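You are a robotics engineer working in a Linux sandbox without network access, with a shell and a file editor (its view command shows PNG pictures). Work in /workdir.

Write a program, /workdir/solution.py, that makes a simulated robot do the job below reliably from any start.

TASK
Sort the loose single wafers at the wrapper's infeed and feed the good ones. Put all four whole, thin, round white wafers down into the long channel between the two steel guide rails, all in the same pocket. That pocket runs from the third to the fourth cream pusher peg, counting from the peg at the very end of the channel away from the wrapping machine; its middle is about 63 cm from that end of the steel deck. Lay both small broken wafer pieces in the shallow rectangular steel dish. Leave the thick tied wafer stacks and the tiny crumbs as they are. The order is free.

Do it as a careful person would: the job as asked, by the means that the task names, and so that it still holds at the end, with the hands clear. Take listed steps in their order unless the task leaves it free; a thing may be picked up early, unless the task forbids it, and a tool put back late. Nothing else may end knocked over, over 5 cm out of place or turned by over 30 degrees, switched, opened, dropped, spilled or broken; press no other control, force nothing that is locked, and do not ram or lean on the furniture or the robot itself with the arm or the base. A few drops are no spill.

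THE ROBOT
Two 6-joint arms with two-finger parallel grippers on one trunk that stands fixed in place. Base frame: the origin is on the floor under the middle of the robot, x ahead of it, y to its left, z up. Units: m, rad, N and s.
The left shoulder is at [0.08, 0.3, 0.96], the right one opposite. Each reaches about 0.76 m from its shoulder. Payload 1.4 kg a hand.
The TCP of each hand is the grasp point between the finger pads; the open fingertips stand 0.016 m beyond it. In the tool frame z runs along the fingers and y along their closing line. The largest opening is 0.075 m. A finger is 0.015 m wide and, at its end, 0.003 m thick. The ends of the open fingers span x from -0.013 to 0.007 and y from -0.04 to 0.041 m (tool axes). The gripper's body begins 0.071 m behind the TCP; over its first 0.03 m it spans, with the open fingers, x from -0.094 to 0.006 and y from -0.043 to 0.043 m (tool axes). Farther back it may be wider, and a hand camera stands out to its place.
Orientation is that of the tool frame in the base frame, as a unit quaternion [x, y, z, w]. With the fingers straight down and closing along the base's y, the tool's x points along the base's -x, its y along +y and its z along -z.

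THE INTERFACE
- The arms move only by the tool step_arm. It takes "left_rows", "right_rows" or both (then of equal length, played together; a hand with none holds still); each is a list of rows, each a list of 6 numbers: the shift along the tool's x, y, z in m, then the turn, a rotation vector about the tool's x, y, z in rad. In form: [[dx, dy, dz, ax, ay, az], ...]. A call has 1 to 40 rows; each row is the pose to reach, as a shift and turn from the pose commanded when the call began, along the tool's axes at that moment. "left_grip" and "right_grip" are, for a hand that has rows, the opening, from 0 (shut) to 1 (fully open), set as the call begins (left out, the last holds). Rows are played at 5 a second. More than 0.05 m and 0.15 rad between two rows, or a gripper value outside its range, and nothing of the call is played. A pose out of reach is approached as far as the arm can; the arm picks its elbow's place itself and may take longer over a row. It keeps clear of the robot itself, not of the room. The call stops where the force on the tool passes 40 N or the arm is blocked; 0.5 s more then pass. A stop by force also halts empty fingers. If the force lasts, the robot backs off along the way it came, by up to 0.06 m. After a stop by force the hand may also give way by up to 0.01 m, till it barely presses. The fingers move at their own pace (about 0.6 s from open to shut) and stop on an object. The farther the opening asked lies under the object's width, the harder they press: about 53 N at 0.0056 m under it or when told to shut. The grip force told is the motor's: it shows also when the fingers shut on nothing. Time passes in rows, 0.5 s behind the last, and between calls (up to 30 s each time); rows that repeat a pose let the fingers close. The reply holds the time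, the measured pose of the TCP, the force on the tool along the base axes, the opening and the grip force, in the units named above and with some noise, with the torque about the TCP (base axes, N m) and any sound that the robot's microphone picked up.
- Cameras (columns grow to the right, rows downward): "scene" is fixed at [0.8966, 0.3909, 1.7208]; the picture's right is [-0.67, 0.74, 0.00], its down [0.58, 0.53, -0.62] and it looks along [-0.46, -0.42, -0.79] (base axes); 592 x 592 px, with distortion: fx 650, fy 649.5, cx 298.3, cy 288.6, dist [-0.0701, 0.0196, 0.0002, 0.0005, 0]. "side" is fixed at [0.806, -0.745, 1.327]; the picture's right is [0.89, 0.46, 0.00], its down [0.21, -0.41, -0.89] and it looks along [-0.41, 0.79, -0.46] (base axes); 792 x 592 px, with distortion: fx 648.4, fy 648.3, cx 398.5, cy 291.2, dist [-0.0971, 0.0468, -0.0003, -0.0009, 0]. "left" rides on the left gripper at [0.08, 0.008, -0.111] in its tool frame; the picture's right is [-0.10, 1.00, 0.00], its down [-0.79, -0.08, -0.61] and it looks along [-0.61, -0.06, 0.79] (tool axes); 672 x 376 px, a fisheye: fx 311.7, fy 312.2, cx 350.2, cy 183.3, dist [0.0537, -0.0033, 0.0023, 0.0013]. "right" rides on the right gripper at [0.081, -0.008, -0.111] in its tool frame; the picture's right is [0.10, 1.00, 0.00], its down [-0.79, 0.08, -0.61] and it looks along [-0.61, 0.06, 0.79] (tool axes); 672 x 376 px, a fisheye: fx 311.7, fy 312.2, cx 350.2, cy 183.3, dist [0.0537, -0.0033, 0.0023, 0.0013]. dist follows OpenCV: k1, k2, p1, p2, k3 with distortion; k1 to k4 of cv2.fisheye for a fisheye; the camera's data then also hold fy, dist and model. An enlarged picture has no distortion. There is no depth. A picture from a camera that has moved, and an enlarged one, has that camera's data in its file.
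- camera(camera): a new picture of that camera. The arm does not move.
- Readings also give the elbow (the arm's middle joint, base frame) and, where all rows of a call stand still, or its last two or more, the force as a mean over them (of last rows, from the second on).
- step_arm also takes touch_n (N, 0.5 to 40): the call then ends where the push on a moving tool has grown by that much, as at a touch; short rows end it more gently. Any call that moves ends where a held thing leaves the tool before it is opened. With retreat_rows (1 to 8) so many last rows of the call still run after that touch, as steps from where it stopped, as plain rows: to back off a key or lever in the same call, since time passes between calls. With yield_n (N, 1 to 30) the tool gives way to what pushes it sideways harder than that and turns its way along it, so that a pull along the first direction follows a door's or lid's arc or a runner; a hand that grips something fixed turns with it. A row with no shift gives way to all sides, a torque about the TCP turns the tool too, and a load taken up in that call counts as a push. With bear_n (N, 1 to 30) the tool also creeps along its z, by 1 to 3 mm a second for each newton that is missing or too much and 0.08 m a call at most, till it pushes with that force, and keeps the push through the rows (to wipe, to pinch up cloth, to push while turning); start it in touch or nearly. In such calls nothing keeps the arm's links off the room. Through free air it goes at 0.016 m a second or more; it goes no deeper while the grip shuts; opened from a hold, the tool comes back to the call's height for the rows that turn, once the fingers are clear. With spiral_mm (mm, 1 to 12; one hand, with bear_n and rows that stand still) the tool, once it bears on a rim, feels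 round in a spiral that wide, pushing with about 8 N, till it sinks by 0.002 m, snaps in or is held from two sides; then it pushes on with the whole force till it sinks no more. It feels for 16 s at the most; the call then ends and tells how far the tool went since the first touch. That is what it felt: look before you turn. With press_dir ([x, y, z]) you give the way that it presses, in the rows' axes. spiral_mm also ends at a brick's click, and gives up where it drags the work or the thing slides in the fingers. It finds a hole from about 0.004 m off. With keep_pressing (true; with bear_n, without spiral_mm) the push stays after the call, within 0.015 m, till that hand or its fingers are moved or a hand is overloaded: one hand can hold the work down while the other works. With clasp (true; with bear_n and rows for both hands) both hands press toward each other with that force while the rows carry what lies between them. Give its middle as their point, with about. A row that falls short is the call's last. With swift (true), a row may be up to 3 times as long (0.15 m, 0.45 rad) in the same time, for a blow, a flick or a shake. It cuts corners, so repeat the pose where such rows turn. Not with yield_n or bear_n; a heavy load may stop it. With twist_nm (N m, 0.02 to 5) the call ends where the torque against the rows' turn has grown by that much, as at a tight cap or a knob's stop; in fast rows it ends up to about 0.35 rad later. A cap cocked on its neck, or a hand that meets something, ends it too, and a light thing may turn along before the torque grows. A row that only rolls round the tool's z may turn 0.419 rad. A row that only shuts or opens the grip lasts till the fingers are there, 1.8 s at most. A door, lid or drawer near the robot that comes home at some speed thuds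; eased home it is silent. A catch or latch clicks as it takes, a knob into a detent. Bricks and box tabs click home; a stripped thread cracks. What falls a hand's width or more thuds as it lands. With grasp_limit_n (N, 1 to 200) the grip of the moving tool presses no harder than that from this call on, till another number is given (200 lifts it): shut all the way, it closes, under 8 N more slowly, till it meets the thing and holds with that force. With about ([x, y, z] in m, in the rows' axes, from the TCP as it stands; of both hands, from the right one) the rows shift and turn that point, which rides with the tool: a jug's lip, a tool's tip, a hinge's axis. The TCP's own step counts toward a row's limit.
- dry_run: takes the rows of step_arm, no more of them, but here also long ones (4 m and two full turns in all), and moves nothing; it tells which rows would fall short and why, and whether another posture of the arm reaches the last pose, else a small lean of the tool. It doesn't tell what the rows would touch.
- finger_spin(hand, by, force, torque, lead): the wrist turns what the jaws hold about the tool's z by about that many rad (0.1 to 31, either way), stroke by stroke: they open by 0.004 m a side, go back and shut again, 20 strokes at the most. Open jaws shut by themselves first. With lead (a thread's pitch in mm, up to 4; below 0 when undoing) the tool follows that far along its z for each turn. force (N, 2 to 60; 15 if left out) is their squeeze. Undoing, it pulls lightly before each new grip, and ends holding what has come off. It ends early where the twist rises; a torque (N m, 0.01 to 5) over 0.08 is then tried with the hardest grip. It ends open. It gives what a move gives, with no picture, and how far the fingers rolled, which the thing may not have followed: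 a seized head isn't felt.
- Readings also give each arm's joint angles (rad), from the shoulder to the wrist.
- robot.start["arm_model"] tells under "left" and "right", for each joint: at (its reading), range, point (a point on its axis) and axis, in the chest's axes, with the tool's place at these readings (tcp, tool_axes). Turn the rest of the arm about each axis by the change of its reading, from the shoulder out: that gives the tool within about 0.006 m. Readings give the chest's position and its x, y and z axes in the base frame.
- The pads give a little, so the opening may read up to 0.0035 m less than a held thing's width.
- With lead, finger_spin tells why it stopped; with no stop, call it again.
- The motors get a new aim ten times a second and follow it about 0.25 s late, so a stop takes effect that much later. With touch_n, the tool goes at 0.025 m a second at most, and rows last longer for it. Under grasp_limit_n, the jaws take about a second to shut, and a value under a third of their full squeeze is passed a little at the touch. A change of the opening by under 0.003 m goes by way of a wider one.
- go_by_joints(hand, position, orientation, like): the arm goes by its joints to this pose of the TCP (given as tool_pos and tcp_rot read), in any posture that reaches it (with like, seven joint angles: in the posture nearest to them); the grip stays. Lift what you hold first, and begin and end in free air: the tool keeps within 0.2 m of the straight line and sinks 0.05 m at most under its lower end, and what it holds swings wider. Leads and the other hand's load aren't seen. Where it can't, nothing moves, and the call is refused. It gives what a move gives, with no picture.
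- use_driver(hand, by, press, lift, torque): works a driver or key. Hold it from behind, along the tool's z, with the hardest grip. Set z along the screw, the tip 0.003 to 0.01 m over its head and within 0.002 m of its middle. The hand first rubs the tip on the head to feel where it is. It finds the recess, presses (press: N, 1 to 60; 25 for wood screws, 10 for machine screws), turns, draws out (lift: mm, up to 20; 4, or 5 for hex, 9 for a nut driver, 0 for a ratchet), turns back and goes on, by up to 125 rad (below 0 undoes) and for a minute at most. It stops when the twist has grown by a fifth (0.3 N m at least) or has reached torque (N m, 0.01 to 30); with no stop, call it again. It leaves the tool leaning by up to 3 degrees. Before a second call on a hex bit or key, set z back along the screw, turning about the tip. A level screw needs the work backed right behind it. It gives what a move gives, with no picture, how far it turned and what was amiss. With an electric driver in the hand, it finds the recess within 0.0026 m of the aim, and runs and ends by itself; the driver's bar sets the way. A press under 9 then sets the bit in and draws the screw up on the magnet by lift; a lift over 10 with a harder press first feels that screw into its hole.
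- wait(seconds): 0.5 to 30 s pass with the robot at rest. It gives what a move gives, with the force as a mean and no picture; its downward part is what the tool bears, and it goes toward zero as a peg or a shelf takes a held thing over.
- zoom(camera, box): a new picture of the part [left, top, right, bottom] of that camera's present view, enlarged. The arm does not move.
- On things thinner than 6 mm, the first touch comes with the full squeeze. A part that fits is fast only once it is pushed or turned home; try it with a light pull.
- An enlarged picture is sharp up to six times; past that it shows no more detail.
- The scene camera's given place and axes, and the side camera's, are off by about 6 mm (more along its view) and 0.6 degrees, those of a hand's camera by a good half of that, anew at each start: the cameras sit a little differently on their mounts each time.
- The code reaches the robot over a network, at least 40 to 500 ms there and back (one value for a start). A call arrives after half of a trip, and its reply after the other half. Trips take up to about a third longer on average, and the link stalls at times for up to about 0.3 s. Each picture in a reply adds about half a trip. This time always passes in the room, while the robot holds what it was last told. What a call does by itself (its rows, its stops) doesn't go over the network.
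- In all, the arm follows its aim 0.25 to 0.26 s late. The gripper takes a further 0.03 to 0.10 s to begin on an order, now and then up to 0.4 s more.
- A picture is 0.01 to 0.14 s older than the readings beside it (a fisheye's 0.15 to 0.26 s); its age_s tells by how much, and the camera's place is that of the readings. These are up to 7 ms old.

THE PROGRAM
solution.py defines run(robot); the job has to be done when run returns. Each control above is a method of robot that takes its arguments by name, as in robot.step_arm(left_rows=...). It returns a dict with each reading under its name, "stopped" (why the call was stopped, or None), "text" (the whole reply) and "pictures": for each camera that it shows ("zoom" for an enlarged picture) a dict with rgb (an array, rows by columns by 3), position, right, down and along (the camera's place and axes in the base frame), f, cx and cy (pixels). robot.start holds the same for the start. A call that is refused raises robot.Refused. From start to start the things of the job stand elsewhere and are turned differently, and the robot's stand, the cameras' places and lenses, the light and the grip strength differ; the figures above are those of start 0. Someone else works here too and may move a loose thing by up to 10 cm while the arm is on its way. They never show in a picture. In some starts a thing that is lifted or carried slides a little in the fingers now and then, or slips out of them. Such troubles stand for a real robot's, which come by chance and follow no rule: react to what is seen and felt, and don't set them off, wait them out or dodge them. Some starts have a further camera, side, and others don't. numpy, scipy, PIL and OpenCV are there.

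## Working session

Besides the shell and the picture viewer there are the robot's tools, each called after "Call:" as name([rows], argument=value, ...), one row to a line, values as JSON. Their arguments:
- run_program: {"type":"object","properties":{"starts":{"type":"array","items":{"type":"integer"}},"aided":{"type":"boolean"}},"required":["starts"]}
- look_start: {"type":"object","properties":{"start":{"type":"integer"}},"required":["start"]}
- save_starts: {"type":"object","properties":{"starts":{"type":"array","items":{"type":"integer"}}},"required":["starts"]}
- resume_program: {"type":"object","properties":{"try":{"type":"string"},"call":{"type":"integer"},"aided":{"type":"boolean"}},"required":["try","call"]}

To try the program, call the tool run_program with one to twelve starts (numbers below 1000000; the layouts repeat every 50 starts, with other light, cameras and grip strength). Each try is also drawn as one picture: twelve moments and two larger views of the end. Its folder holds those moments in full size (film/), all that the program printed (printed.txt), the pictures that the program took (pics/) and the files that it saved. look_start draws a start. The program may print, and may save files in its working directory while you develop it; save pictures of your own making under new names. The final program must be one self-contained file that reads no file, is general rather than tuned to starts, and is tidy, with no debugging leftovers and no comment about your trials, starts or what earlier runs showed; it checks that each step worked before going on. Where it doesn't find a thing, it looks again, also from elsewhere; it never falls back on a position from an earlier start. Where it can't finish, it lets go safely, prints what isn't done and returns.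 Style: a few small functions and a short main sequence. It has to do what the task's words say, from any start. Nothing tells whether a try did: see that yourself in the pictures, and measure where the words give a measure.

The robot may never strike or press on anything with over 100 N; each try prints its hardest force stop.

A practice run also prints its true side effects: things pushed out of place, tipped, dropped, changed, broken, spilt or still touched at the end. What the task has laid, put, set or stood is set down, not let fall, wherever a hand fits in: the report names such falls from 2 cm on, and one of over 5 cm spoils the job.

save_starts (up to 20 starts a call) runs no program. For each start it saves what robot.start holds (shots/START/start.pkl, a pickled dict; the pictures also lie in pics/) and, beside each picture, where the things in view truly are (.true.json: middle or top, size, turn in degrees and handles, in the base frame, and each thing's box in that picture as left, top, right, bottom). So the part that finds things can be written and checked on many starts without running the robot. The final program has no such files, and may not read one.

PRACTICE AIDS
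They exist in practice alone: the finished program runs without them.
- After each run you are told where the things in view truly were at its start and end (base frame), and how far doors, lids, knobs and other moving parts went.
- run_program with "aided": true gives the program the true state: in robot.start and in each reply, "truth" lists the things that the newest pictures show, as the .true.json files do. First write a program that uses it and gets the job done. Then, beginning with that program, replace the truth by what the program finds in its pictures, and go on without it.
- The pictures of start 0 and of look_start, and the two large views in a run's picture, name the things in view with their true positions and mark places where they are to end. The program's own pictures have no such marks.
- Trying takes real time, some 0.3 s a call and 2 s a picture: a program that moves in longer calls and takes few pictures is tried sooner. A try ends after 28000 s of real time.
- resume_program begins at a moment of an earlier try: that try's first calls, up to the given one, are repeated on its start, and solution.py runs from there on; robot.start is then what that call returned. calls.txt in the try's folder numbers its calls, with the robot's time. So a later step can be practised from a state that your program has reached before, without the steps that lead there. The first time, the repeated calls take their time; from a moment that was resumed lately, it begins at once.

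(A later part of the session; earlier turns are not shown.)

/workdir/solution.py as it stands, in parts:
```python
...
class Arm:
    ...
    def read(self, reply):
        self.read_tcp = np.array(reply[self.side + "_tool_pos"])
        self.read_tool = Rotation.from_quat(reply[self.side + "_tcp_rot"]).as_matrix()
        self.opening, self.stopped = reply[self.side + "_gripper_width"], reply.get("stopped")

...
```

```bash
cd /workdir && cat release.sh build.sh && cat src/p4_things.py && cat tR.py
```

```text
#!/bin/bash
cd /workdir; cat src/p*.py | grep -v '^ *note(' > solution.py; python3 -c "import ast;ast.parse(open('solution.py').read())"; wc -l solution.py; grep -n "note" solution.py
#!/bin/bash
cd /workdir; cat src/p*.py > final.py; cat final.py dbg.py $1 > solution.py; python3 -c "import ast;ast.parse(open('solution.py').read())"; wc -l final.py
def find_pieces(view, low, high, z):
    """Broken pieces: plain white convex patches of a fitting size with a sharp edge all round, best first."""
    step = 0.0007
    points = grid(low, high, z, step)
    grey = view.sample(points) * view.sees(points)
    found = []
    for level in np.arange(90, 250, 8):
        for contour in cv2.findContours((grey > level).astype(np.uint8), cv2.RETR_LIST, cv2.CHAIN_APPROX_NONE)[0]:
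            area = cv2.contourArea(contour)
            if not 0.0006 < area * step ** 2 < 0.0014 or area < 0.88 * cv2.contourArea(cv2.convexHull(contour)):
                continue
            outline = points[contour[:, 0, 1], contour[:, 0, 0]]
            middle = outline.mean(0)
            sharp, rough = crispness(view, outline, middle)
            if sharp > 0.2 and rough < 0.05 and length(outline - middle).max() < 0.04:
                found.append((sharp, middle, outline))
    found.sort(key=lambda piece: -piece[0])
    return [(middle, outline) for index, (_, middle, outline) in enumerate(found)
            if all(length(middle - better[1]) > 0.018 for better in found[:index])]


def find_apex(outline):
    """Where a piece's two straight edges meet: the point from which its outline bulges least either way."""
    count, bulge = len(outline), 0
    for steps in (np.arange(count // 5), -np.arange(count // 5)):
        stretch = outline[(np.arange(count)[:, None] + steps) % count] - outline[:, None]
        bulge += length(np.cross(stretch, stretch[:, -1:])).sum(1)
    return outline[bulge.argmin()]


def find_dish(view, low, high):
    """Middle and yaw of the dish, the rectangle whose sides best follow bright lines in the picture, or None."""
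    step, best, least = 0.002, None, 0.45
    for yaw in np.radians(np.arange(-30, 31, 2)):
        middle = np.append(np.add(low, high) / 2, 0)
        reach = np.subtract(high, low) / 2 + 0.13
        points = middle + grid(-reach, reach, DISH_RIM, step) @ turn(yaw * UP).T
        light = np.log(view.sample(points).clip(0) + 20)
        rows, columns = np.round(DISH_HALF / step).astype(int)
        sides = []
        for axis, (away, along) in enumerate(((rows, columns), (columns, rows))):
            line = light - np.maximum(np.roll(light, 2, axis), np.roll(light, -2, axis))
            line = ndimage.maximum_filter1d(np.tanh(line / 0.15), 3, axis) * view.sees(points)
            line = ndimage.uniform_filter1d(line, 2 * along - 14, 1 - axis)
            sides += [np.roll(line, away, axis), np.roll(line, -away, axis)]
        score = np.sort(sides, 0)[:3].mean(0) * np.all((points[..., :2] > low) & (points[..., :2] < high), -1)
        if score.max() > least:
            best, least = (points.reshape(-1, 3)[score.argmax()], yaw), score.max()
    return best


def follow(view, outline, z):
    """A known outline at the height z, shifted to where it best lies on edges, or None. The face is brighter than
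    what lies round it, but for glare; on the near side the lower edge shows as well, light or dark."""
    outline = outline * [1, 1, 0] + z * UP
    top = outline[::len(outline) // 48]
    inward = np.cross(UP, np.roll(top, 1, 0) - np.roll(top, -1, 0))
    inward *= np.sign(np.sum(inward * (top.mean(0) - top))) / length(inward)[:, None]
    near = np.sum(inward * (top - view.origin), 1) > 0.04
    points, inward = np.concatenate([top, top[near] - THICKNESS * UP]), np.concatenate([inward, inward[near]])
    shifts = grid((-0.014, -0.014), (0.014, 0.014), 0, 0.0005).reshape(-1, 1, 3)
    inner, outer = (view.sample(points + shifts + side * 0.001 * inward) for side in (1, -1))
    edge, face = np.tanh((inner - outer) / 25), np.median(inner[:, :len(top)], 1, keepdims=True)
    either = (points[:, 2] < z) | (outer > face + 30)
    score = np.mean(np.where(either, np.abs(edge), edge) * (inner < face + 60), 1)
    return outline + shifts[score.argmax()] if score.max() > 0.45 else None


def roundness(view, place):
    """The largest share of a level wafer's rim, of as much as the rails leave in view, that shows near a place."""
    sight = (view.origin - place) * (RAIL_TOP - place[2]) / (view.origin[2] - place[2])
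    spokes = SPOKES[np.abs(RADIUS * SPOKES[:, 0] + sight[0]) < RAIL_INNER]
    middles = grid(place[:2] - 0.035, place[:2] + 0.035, place[2], 0.001).reshape(-1, 1, 3)
    inner, outer = (view.sample(middles + (RADIUS + side * 0.0015) * spokes) for side in (-1, 1))
    return np.mean(inner - outer > 0.12 * (inner + 10), 1).max()


import pickle,sys,glob,re,numpy as np
exec(open('final.py').read())
def variants(view, place):
    sight = (view.origin - place) * (RAIL_TOP - place[2]) / (view.origin[2] - place[2])
    spokes = SPOKES[np.abs(RADIUS * SPOKES[:, 0] + sight[0]) < RAIL_INNER]
    middles = grid(place[:2] - 0.035, place[:2] + 0.035, place[2], 0.001).reshape(-1, 1, 3)
    inner, outer = (view.sample(middles + (RADIUS + side * 0.0015) * spokes) for side in (-1, 1))
    a = inner - outer > 0.12 * (inner + 10)
    face = np.median(inner, 1, keepdims=True)
    even = np.abs(inner - face) < 0.3 * face
    b = np.abs(inner - outer) > 0.12 * (inner + 10)
    c = a | ((outer - inner > 0.25 * (inner + 10)) & even)
    d = b & even
    e = a | ((outer - inner > 0.12 * (inner + 10)) & even)
    return [round(float(x.mean(1).max()), 2) for x in (a, b, c, d, e)]
rows=[]
for d in sorted(glob.glob('runs/0[34]*_start*')):
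    try: D=pickle.load(open(d+'/log.pkl','rb')); L=D['log']
    except Exception: continue
    T0=D['start'].get('truth') or []
    pk=[t['top'] for t in T0 if t['name']=='tail feed pocket']
    if not pk: continue
    pk=np.array(pk[0])
    for e in L:
        if e['cam']!='scene' or 'away' not in e['tag'] or not e.get('truth'): continue
        W=[t for t in e['truth'] if t['name']=='single sago wafer' and t['centre'][0]>pk[0]-0.12]
        if not W: continue
        top=max(W,key=lambda t:t['centre'][2]); c=np.array(top['centre'])
        place=np.array([pk[0],c[1],DECK+len(W)*THICKNESS]); v=View(e['pic'])
        rows.append((d[5:],e['tag'],max(t.get('tilt',0) or 0 for t in W),variants(v,place),variants(v,place+[0,-0.085*np.sign(c[1]-pk[1]+1e-6),0])))
pickle.dump(rows,open('my/round.pkl','wb'))
F=np.array([r[3] for r in rows if r[2]<6]); print(len(F),'flat: min',F.min(0),'p2',np.percentile(F,2,0),'p10',np.percentile(F,10,0))
E=np.array([r[4] for r in rows]); print('empty: max',E.max(0),'p95',np.percentile(E,95,0))
for r in rows:
    if r[2]>=6: print(r[:4])
```

```bash
cd /workdir && python3 - <<'EOF'
p='src/p4_things.py'
s=open(p).read()
old='''    """The largest share of a level wafer's rim, of as much as the rails leave in view, that shows near a place."""
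'''
new='''    """The largest share of a level wafer's rim, of as much as the rails leave in view, that shows near a place.
    The face is brighter than what lies round it, but for glare."""
'''
assert old in s
s=s.replace(old,new)
old='''    return np.mean(inner - outer > 0.12 * (inner + 10), 1).max()
'''
new='''    face = np.median(inner, 1, keepdims=True)
    glare = (outer - inner > 0.25 * (inner + 10)) & (np.abs(inner - face) < 0.3 * face)
    return np.mean((inner - outer > 0.12 * (inner + 10)) | glare, 1).max()
'''
assert old in s
s=s.replace(old,new)
open(p,'w').write(s)
EOF
./build.sh; ./release.sh; awk 'length>120' solution.py | head; cp -r src my/src_v45; cp solution.py my/solution_v45.py; cat solution.py | head -400
```

```text
939 final.py
929 solution.py
542:    """Takes a picture, corrects the arm by the wafers in it and notes where they lie. Returns it and them."""
"""Sorts the loose wafers at the wrapper's infeed: whole ones into the pocket, broken ones into the dish."""
import itertools

import cv2
import numpy as np
from scipy import ndimage
from scipy.optimize import least_squares
from scipy.spatial.transform import Rotation

# Sizes of the machine and of the goods (m).
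DECK = 0.88
RAIL_TOP = 0.925
RAIL_OUTER, RAIL_INNER = 0.111, 0.042   # the near rail's edges, from the middle of the channel
DECK_FRONT = 0.275                      # the deck's front edge, from the middle of the channel
PEG_TOP, PEG_PITCH = 0.914, 0.215
POCKET_FROM_END = 0.63
RADIUS, THICKNESS = 0.037, 0.004
DISH_HALF, DISH_RIM, DISH_FLOOR = np.array([0.073, 0.108]), 0.905, 0.883
WAFERS, PIECES, RETRIES = 4, 2, 8

# The hand: its largest opening, the lower corner of its fingertips in the tool's axes, and its forces (N).
OPEN, TIP, TIP_ROUNDING = 0.075, np.array([0.007, 0.0, 0.016]), 0.001
OPEN_FORCE, WAFER_FORCE, PIECE_FORCE, TOUCH_FORCE = 40, 22, 12, 2
# How far an arm's error (m, rad) may lie from zero at first, and later from what it was at the last look.
FIRST_DOUBT = np.array([0.008] * 3 + [0.06] * 3)
LATER_DOUBT = np.array([0.003, 0.003, 0.004] + [0.012] * 3)

UP = np.array([0.0, 0.0, 1.0])
RIM = RADIUS * np.array([[np.cos(angle), np.sin(angle), 0] for angle in np.radians(np.arange(0, 360, 0.5))])
SPOKES = RIM[::15] / RADIUS


def turn(vector):
    return Rotation.from_rotvec(vector).as_matrix()


def length(vector):
    return np.linalg.norm(vector, axis=-1)


# ---------------------------------------------------------------- seeing

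class View:
    """A picture together with its lens and the place that it was taken from."""

    def __init__(self, picture):
        self.picture = picture
        self.rgb = np.asarray(picture["rgb"], np.float32)
        self.grey = self.rgb.mean(2)
        self.origin = np.array(picture["position"], float)
        self.axes = np.array([picture["right"], picture["down"], picture["along"]], float).T

    def pixels(self, points):
        lens = self.picture
        x, y, z = np.moveaxis((points - self.origin) @ self.axes, -1, 0)
        off, z = np.hypot(x, y) + 1e-9, np.maximum(z, 1e-3)
        if lens.get("model") == "fisheye":
            angle = np.arctan2(off, z)
            scale = angle * np.polyval([*lens["dist"][::-1], 1], angle ** 2) / off
        else:
            k1, k2 = lens.get("dist", (0, 0))[:2]
            scale = np.polyval([k2, k1, 1], np.minimum(off / z, 1.2) ** 2) / z
        return np.stack([lens["f"] * scale * x + lens["cx"], lens.get("fy", lens["f"]) * scale * y + lens["cy"]], -1)

    def sees(self, points):
        uv = self.pixels(points)
        return np.all((uv > 2) & (uv < np.array(self.grey.shape[::-1]) - 3), -1)

    def sample(self, points, image=None):
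        """The picture's values at a two-dimensional array of points of the room."""
        u, v = np.moveaxis(self.pixels(points).astype(np.float32), -1, 0)
        return cv2.remap(self.grey if image is None else image, u, v, cv2.INTER_CUBIC, borderMode=cv2.BORDER_REPLICATE)


class HandView(View):
    """A hand camera's picture, whose place can be corrected for the arm's error."""

    def __init__(self, picture, tcp, tool):
        super().__init__(picture)
        self.tcp, self.tool, self.given = tcp, tool, (self.origin, self.axes)

    def correct(self, error, mount):
        lean = turn(self.tool @ error[3:])
        self.origin = self.tcp + error[:3] + lean @ (self.given[0] + self.tool @ mount - self.tcp)
        self.axes = lean @ self.given[1]
        return self

    def rays(self, points):
        return (points - self.origin) @ self.axes

    def land(self, rays, z):
        """Where rays, in the camera's axes, meet the height z."""
        rays = rays @ self.axes.T
        return self.origin + rays * ((z - self.origin[2]) / rays[..., 2:])


def grid(low, high, z, step):
    """Points of a level plane, x along the rows and y along the columns."""
    x, y = np.meshgrid(np.arange(low[0], high[0], step), np.arange(low[1], high[1], step), indexing="ij")
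    return np.stack([x, y, np.full_like(x, z)], -1)


def peaks(score, size, least, most):
    """Indices of the highest local maxima, best first."""
    found = np.argwhere((score == ndimage.maximum_filter(score, size)) & (score > least))
    return sorted(map(tuple, found), key=lambda at: -score[at])[:most]


def apex(score, at):
    """Where a peak lies between the cells of its grid."""
    around = np.pad(score, 1, "edge")[at[0]:at[0] + 3, at[1]:at[1] + 3]
    return np.array([(c - a) / (2 * (2 * b - a - c) + 1e-6) for a, b, c in (around[:, 1], around[1])])


def trace_rim(view, middle, slack):
    """Sharp bright-to-dark edges about a wafer's radius from a point, with their noise in metres."""
    radii = np.arange(RADIUS - slack, RADIUS + slack, 0.00025)
    rim = middle + RADIUS * SPOKES
    ahead, aside = (view.pixels(rim + 0.001 * way) - view.pixels(rim) for way in (SPOKES, np.cross(UP, SPOKES)))
    pixel = 0.001 * length(aside) / np.abs(ahead[:, 0] * aside[:, 1] - ahead[:, 1] * aside[:, 0])
    points = middle + radii[None, :, None] * SPOKES[:, None]
    step = (1.2 * pixel[:, None] * SPOKES)[:, None]
    inner, outer = view.sample(points - step), view.sample(points + step)
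    face = np.median(view.sample(middle + RADIUS * np.array([0.3, 0.6])[None, :, None] * SPOKES[:, None]))
    drop = np.where(inner > 0.7 * face, inner - outer, 0) / face
    rim = points[np.arange(len(points)), drop.argmax(1)]
    good = (drop.max(1) > 0.1) & view.sees(rim)
    return rim[good], np.hypot(0.4 * pixel[good], 0.0005)


def fit_ellipse(rim, noise, middle):
    """Middle of a slightly warped circle through the rim's points, and which points lie on it."""
    angle = np.arctan2(*(rim - middle)[:, 1::-1].T)
    terms = np.stack([np.cos(angle), np.sin(angle), np.ones_like(angle), np.cos(2 * angle), np.sin(2 * angle)], 1)
    misfit, weight, damping = length(rim - middle) - RADIUS, np.ones(len(rim)), np.diag([0.01, 0.01, 0.1, 0.1, 0.1])
    for _ in range(12):
        shape = np.linalg.solve(terms.T * weight @ terms + damping, terms.T * weight @ misfit)
        error = (misfit - terms @ shape) / noise
        weight = 1 / (1 + (error / 1.5) ** 2)
    return middle + [*shape[:2], 0], np.abs(error) < 2.5


def crispness(view, outline, middle):
    """How sharp a white patch's edge is and how uneven its face; glare and mirror images are soft or blotchy."""
    uv, apart = view.pixels(outline), len(outline) // 50 + 1
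    normal = (np.roll(uv, apart, 0) - np.roll(uv, -apart, 0))[:, ::-1] * [1, -1]
    normal *= np.sign(np.sum(normal * (uv - uv.mean(0)))) / (length(normal)[:, None] + 1e-9)
    across = (uv[:, None] + np.array([-4, -1.5, 1.5, 4])[:, None] * normal[:, None]).astype(np.float32)
    deep, inner, outer, beyond = cv2.remap(view.grey, across, None, cv2.INTER_LINEAR).T
    spots = np.array([0.2, 0.4, 0.6])[:, None, None] * (outline - middle)
    face, spots = view.sample(middle + spots).ravel(), spots.reshape(-1, 3)
    face = face - spots @ np.linalg.lstsq(spots, face - face.mean(), rcond=1e-3)[0]   # less a shadow's even slope
    white = max(np.median(face), 140)
    sharp = np.percentile(inner - outer - np.maximum(outer - beyond, 0) - np.maximum(deep - inner, 0), 30) / white
    return sharp, np.percentile(np.abs(face - white), 90) / white


def find_wafers(view, low, high, z):
    """Whole wafers whose top lies near the height z, each as its middle, its rim's points and their noise."""
    points = grid(np.subtract(low, 0.05), np.add(high, 0.05), z, 0.002)
    slope = np.gradient(ndimage.gaussian_filter(view.sample(points), 1.2))
    slope = slope * view.sees(points) / (np.hypot(*slope) + 4)
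    offset = np.mgrid[-25:26, -25:26] * 0.002
    radius = np.hypot(*offset) + 1e-9
    ring = np.exp(-0.5 * ((radius - RADIUS) / 0.0035) ** 2)
    score = -sum(cv2.filter2D(s, -1, o / radius * ring / ring.sum()) for s, o in zip(slope, offset))
    found = []
    for at in peaks(score, 15, 0.15, 10):
        middle = points[at]
        for slack in (0.012, 0.008):
            rim, noise = trace_rim(view, middle, slack)
            middle, good = fit_ellipse(rim, noise, middle)
        rim, noise, enough = rim[good], noise[good], max(27, 0.66 * view.sees(middle + RADIUS * SPOKES).sum())
        if len(rim) < enough or np.percentile(noise, 90) > 0.0019 or np.any((middle[:2] < low) | (middle[:2] > high)):
            continue
        sharp, rough = crispness(view, rim, middle)
        if sharp > 0.2 and rough < 0.09 and all(length(middle - other[0]) > 0.04 for other in found):
            found.append((middle, rim, noise))
    return found


def find_pegs(view, low, high):
    """Tops of the first four pusher pegs: cream spots in a row, a pitch apart, from the channel's end on."""
    points = grid(low, high, PEG_TOP, 0.002)
    red, green, blue = np.moveaxis(view.sample(points, view.rgb), -1, 0)
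    spot = ndimage.gaussian_filter(1.5 * (red + green) - 2 * blue, 1.3) * view.sees(points)
    beside = ndimage.maximum_filter(spot, (3, 17))
    spot = spot - np.maximum(np.roll(beside, 15, 1), np.roll(beside, -15, 1))
    spots = [(points[at] + [*(0.002 * apex(spot, at)), 0], spot[at]) for at in peaks(spot, 9, 15, 40)]
    rows = []
    for (second, clear), (fourth, also) in itertools.permutations(spots, 2):
        pitch = (fourth - second) / 2
        if abs(pitch[1] - PEG_PITCH) < 0.015 and abs(pitch[0]) < 0.025:
            # The first peg is still rising out of the slot, so it shows a little nearer.
            firsts = [each for each in spots if length(each[0] - second + pitch + [0.01, -0.01, 0]) < 0.016]
            thirds = [each for each in spots if length(each[0] - second - pitch) < 0.005]
            if firsts and thirds:
                strength = np.prod([firsts[0][1], clear, thirds[0][1], also])
                rows.append((strength, np.array([firsts[0][0], second, thirds[0][0], fourth])))
    for _, pegs in sorted(rows, key=lambda row: -row[0]):
        if abs(length(pegs[2:].mean(0) - channel_end(view, pegs)) - POCKET_FROM_END) < 0.09:
            return pegs
    return None


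def channel_end(view, pegs):
    """Where the lengthwise edges of the rails cease, along the row of pegs and away from the machine."""
    along = (pegs[1] - pegs[3]) / length(pegs[1] - pegs[3])
    line = pegs[3] + np.arange(0, 1.1, 0.005)[:, None] * along
    points = line[:, None] + np.arange(-0.07, 0.07, 0.002)[:, None] * np.cross(along, UP)
    light = ndimage.gaussian_filter(np.log(view.sample(points).clip(0) + 10), (3, 0.7))
    edges = np.abs(np.diff(light, axis=1)).mean(1)
    plain = (edges < 0.3 * np.median(edges[:90])) & view.sees(line)
    return line[plain.argmax()]


def find_mount(views):
    """How far a hand's camera sits from its given place (tool axes), from the outline of the open fingertips."""
    outline = [(x, 0.0375, 0.016, 0, -1, 0) for x in np.linspace(-0.003, 0.006, 8)]
    outline += [(0.007, y, 0.016, 1, 0, 0) for y in (0.0385, 0.039, 0.0395)]
    outline += [(0.007, 0.0405 + 0.14 * s, 0.016 - s, 0.5, 0.8, 0) for s in np.linspace(0.002, 0.024, 10)]
    outline = np.concatenate([outline, np.multiply(outline, [1, -1, 1] * 2)])
    view = views[-1].correct(np.zeros(6), np.zeros(3))
    light = np.mean([np.log(each.grey + 10) for each in views], 0)
    best = np.zeros(3)
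    for step, blur in ((0.0012, 0.0011), (0.0003, 0.0006)):
        shifts = best + step * np.mgrid[-10:11, -10:11, -12:13].reshape(3, -1).T
        edge = outline[:, :3] - shifts[:, None]
        outer, inner = (view.sample(view.tcp + (edge + side * blur * outline[:, 3:]) @ view.tool.T, light)
                        for side in (1, -1))
        best = shifts[np.tanh((outer - inner) / 0.5).sum(1).argmax()]
    return best


def find_pieces(view, low, high, z):
    """Broken pieces: plain white convex patches of a fitting size with a sharp edge all round, best first."""
    step = 0.0007
    points = grid(low, high, z, step)
    grey = view.sample(points) * view.sees(points)
    found = []
    for level in np.arange(90, 250, 8):
        for contour in cv2.findContours((grey > level).astype(np.uint8), cv2.RETR_LIST, cv2.CHAIN_APPROX_NONE)[0]:
            area = cv2.contourArea(contour)
            if not 0.0006 < area * step ** 2 < 0.0014 or area < 0.88 * cv2.contourArea(cv2.convexHull(contour)):
                continue
            outline = points[contour[:, 0, 1], contour[:, 0, 0]]
            middle = outline.mean(0)
            sharp, rough = crispness(view, outline, middle)
            if sharp > 0.2 and rough < 0.05 and length(outline - middle).max() < 0.04:
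                found.append((sharp, middle, outline))
    found.sort(key=lambda piece: -piece[0])
    return [(middle, outline) for index, (_, middle, outline) in enumerate(found)
            if all(length(middle - better[1]) > 0.018 for better in found[:index])]


def find_apex(outline):
    """Where a piece's two straight edges meet: the point from which its outline bulges least either way."""
    count, bulge = len(outline), 0
    for steps in (np.arange(count // 5), -np.arange(count // 5)):
        stretch = outline[(np.arange(count)[:, None] + steps) % count] - outline[:, None]
        bulge += length(np.cross(stretch, stretch[:, -1:])).sum(1)
    return outline[bulge.argmin()]


def find_dish(view, low, high):
    """Middle and yaw of the dish, the rectangle whose sides best follow bright lines in the picture, or None."""
    step, best, least = 0.002, None, 0.45
    for yaw in np.radians(np.arange(-30, 31, 2)):
        middle = np.append(np.add(low, high) / 2, 0)
        reach = np.subtract(high, low) / 2 + 0.13
        points = middle + grid(-reach, reach, DISH_RIM, step) @ turn(yaw * UP).T
        light = np.log(view.sample(points).clip(0) + 20)
        rows, columns = np.round(DISH_HALF / step).astype(int)
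        sides = []
        for axis, (away, along) in enumerate(((rows, columns), (columns, rows))):
            line = light - np.maximum(np.roll(light, 2, axis), np.roll(light, -2, axis))
            line = ndimage.maximum_filter1d(np.tanh(line / 0.15), 3, axis) * view.sees(points)
            line = ndimage.uniform_filter1d(line, 2 * along - 14, 1 - axis)
            sides += [np.roll(line, away, axis), np.roll(line, -away, axis)]
        score = np.sort(sides, 0)[:3].mean(0) * np.all((points[..., :2] > low) & (points[..., :2] < high), -1)
        if score.max() > least:
            best, least = (points.reshape(-1, 3)[score.argmax()], yaw), score.max()
    return best


def follow(view, outline, z):
    """A known outline at the height z, shifted to where it best lies on edges, or None. The face is brighter than
    what lies round it, but for glare; on the near side the lower edge shows as well, light or dark."""
    outline = outline * [1, 1, 0] + z * UP
    top = outline[::len(outline) // 48]
    inward = np.cross(UP, np.roll(top, 1, 0) - np.roll(top, -1, 0))
    inward *= np.sign(np.sum(inward * (top.mean(0) - top))) / length(inward)[:, None]
    near = np.sum(inward * (top - view.origin), 1) > 0.04
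    points, inward = np.concatenate([top, top[near] - THICKNESS * UP]), np.concatenate([inward, inward[near]])
    shifts = grid((-0.014, -0.014), (0.014, 0.014), 0, 0.0005).reshape(-1, 1, 3)
    inner, outer = (view.sample(points + shifts + side * 0.001 * inward) for side in (1, -1))
    edge, face = np.tanh((inner - outer) / 25), np.median(inner[:, :len(top)], 1, keepdims=True)
    either = (points[:, 2] < z) | (outer > face + 30)
    score = np.mean(np.where(either, np.abs(edge), edge) * (inner < face + 60), 1)
    return outline + shifts[score.argmax()] if score.max() > 0.45 else None


def roundness(view, place):
    """The largest share of a level wafer's rim, of as much as the rails leave in view, that shows near a place.
    The face is brighter than what lies round it, but for glare."""
    sight = (view.origin - place) * (RAIL_TOP - place[2]) / (view.origin[2] - place[2])
    spokes = SPOKES[np.abs(RADIUS * SPOKES[:, 0] + sight[0]) < RAIL_INNER]
    middles = grid(place[:2] - 0.035, place[:2] + 0.035, place[2], 0.001).reshape(-1, 1, 3)
    inner, outer = (view.sample(middles + (RADIUS + side * 0.0015) * spokes) for side in (-1, 1))
    face = np.median(inner, 1, keepdims=True)
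    glare = (outer - inner > 0.25 * (inner + 10)) & (np.abs(inner - face) < 0.3 * face)
    return np.mean((inner - outer > 0.12 * (inner + 10)) | glare, 1).max()


def lenient(misfit, usual):
    """Shrinks a group of misfits that is far over the usual size, so that one bad sighting pulls little."""
    size = np.mean((misfit / usual) ** 2) + 1e-9
    return misfit * np.sqrt(np.log1p(size) / size)


def fit_error(arm, view, wafers, known=(), pegs=()):
    """Adjusts the arm's error until the wafers' rims are level circles of the right size at their known places
    and the pegs stand a pitch apart along y. Returns the corrected wafers and pegs."""
    trust = [1 if not known or index in dict(known) else 0.05 for index in range(len(wafers))]
    rims = [(view.rays(rim), 2 * noise / share, middle[2]) for (middle, rim, noise), share in zip(wafers, trust)]
    tops = view.rays(np.reshape(pegs, (-1, 3)))

    def misfit(values):
        error, middles = values[:6], values[6:].reshape(-1, 2)
        view.correct(error, arm.mount)
        terms = [(error - arm.prior) / arm.doubt]
        for (rays, noise, z), middle in zip(rims, middles):
            terms.append(lenient((length(view.land(rays, z)[:, :2] - middle) - RADIUS) / noise, 0.5))
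        for index, place in known:
            terms.append(lenient((middles[index] - place[:2]) / 0.0012, 1.4))
        if len(tops):
            row = view.land(tops, PEG_TOP)[:, :2] - np.outer(range(len(tops)), [0, PEG_PITCH])
            terms.append((row - row.mean(0)).ravel() / 0.001)
        return np.concatenate(terms)

    values = least_squares(misfit, np.concatenate([arm.error] + [wafer[0][:2] for wafer in wafers]), x_scale=0.01).x
    arm.error = values[:6]
    view.correct(arm.error, arm.mount)
    middles = [np.append(middle, rim[2]) for middle, rim in zip(values[6:].reshape(-1, 2), rims)]
    return middles, view.land(tops, PEG_TOP)


# ---------------------------------------------------------------- moving

class Missed(Exception):
    """A thing was not where it had been seen, was not gripped, or left the fingers."""


def facing(yaw, tilt):
    """Tool axes with level jaws, the fingers leaning by tilt from straight down toward the heading yaw."""
    return turn(yaw * UP) @ turn([0, -tilt, 0]) @ np.diag([-1.0, 1.0, -1.0])


def heading(yaw):
    return np.array([np.cos(yaw), np.sin(yaw), 0.0])


def at_height(place, z):
    return np.append(place[:2], z)


class Arm:
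    """An arm, steered by the lower corner of its fingertips and turned as its yaw and tilt say. Its readings are off
    by an error (a shift in the base's axes and a turn in the tool's), which is learnt from its pictures."""

    def __init__(self, robot, side):
        self.robot, self.side = robot, side
        self.shoulder = np.array([0.06, 0.3 if side == "left" else -0.3, 0.96])
        self.error, self.prior, self.doubt = np.zeros(6), np.zeros(6), FIRST_DOUBT
        self.mount, self.open_views, self.learnt_twist = np.zeros(3), [], np.inf
        self.yaw, self.tilt, self.load, self.tried = 0.0, 0.0, 0.0, np.zeros(0)
        self.read(robot.start)
        self.home = self.tip

    def read(self, reply):
        self.read_tcp = np.array(reply[self.side + "_tool_pos"])
        self.read_tool = Rotation.from_quat(reply[self.side + "_tcp_rot"]).as_matrix()
        self.opening, self.stopped = reply[self.side + "_gripper_width"], reply.get("stopped")

    @property
    def tool(self):
        return self.read_tool @ turn(self.error[3:])

    @property
    def tip(self):
        return self.read_tcp + self.error[:3] + self.tool @ TIP

    @property
    def twist(self):
        """How far the hand is turned out of the arm's plane. The error changes with it."""
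        return self.yaw - self.bearing(self.tip)

    def bearing(self, place):
        return np.arctan2(*(place - self.shoulder)[1::-1])
```

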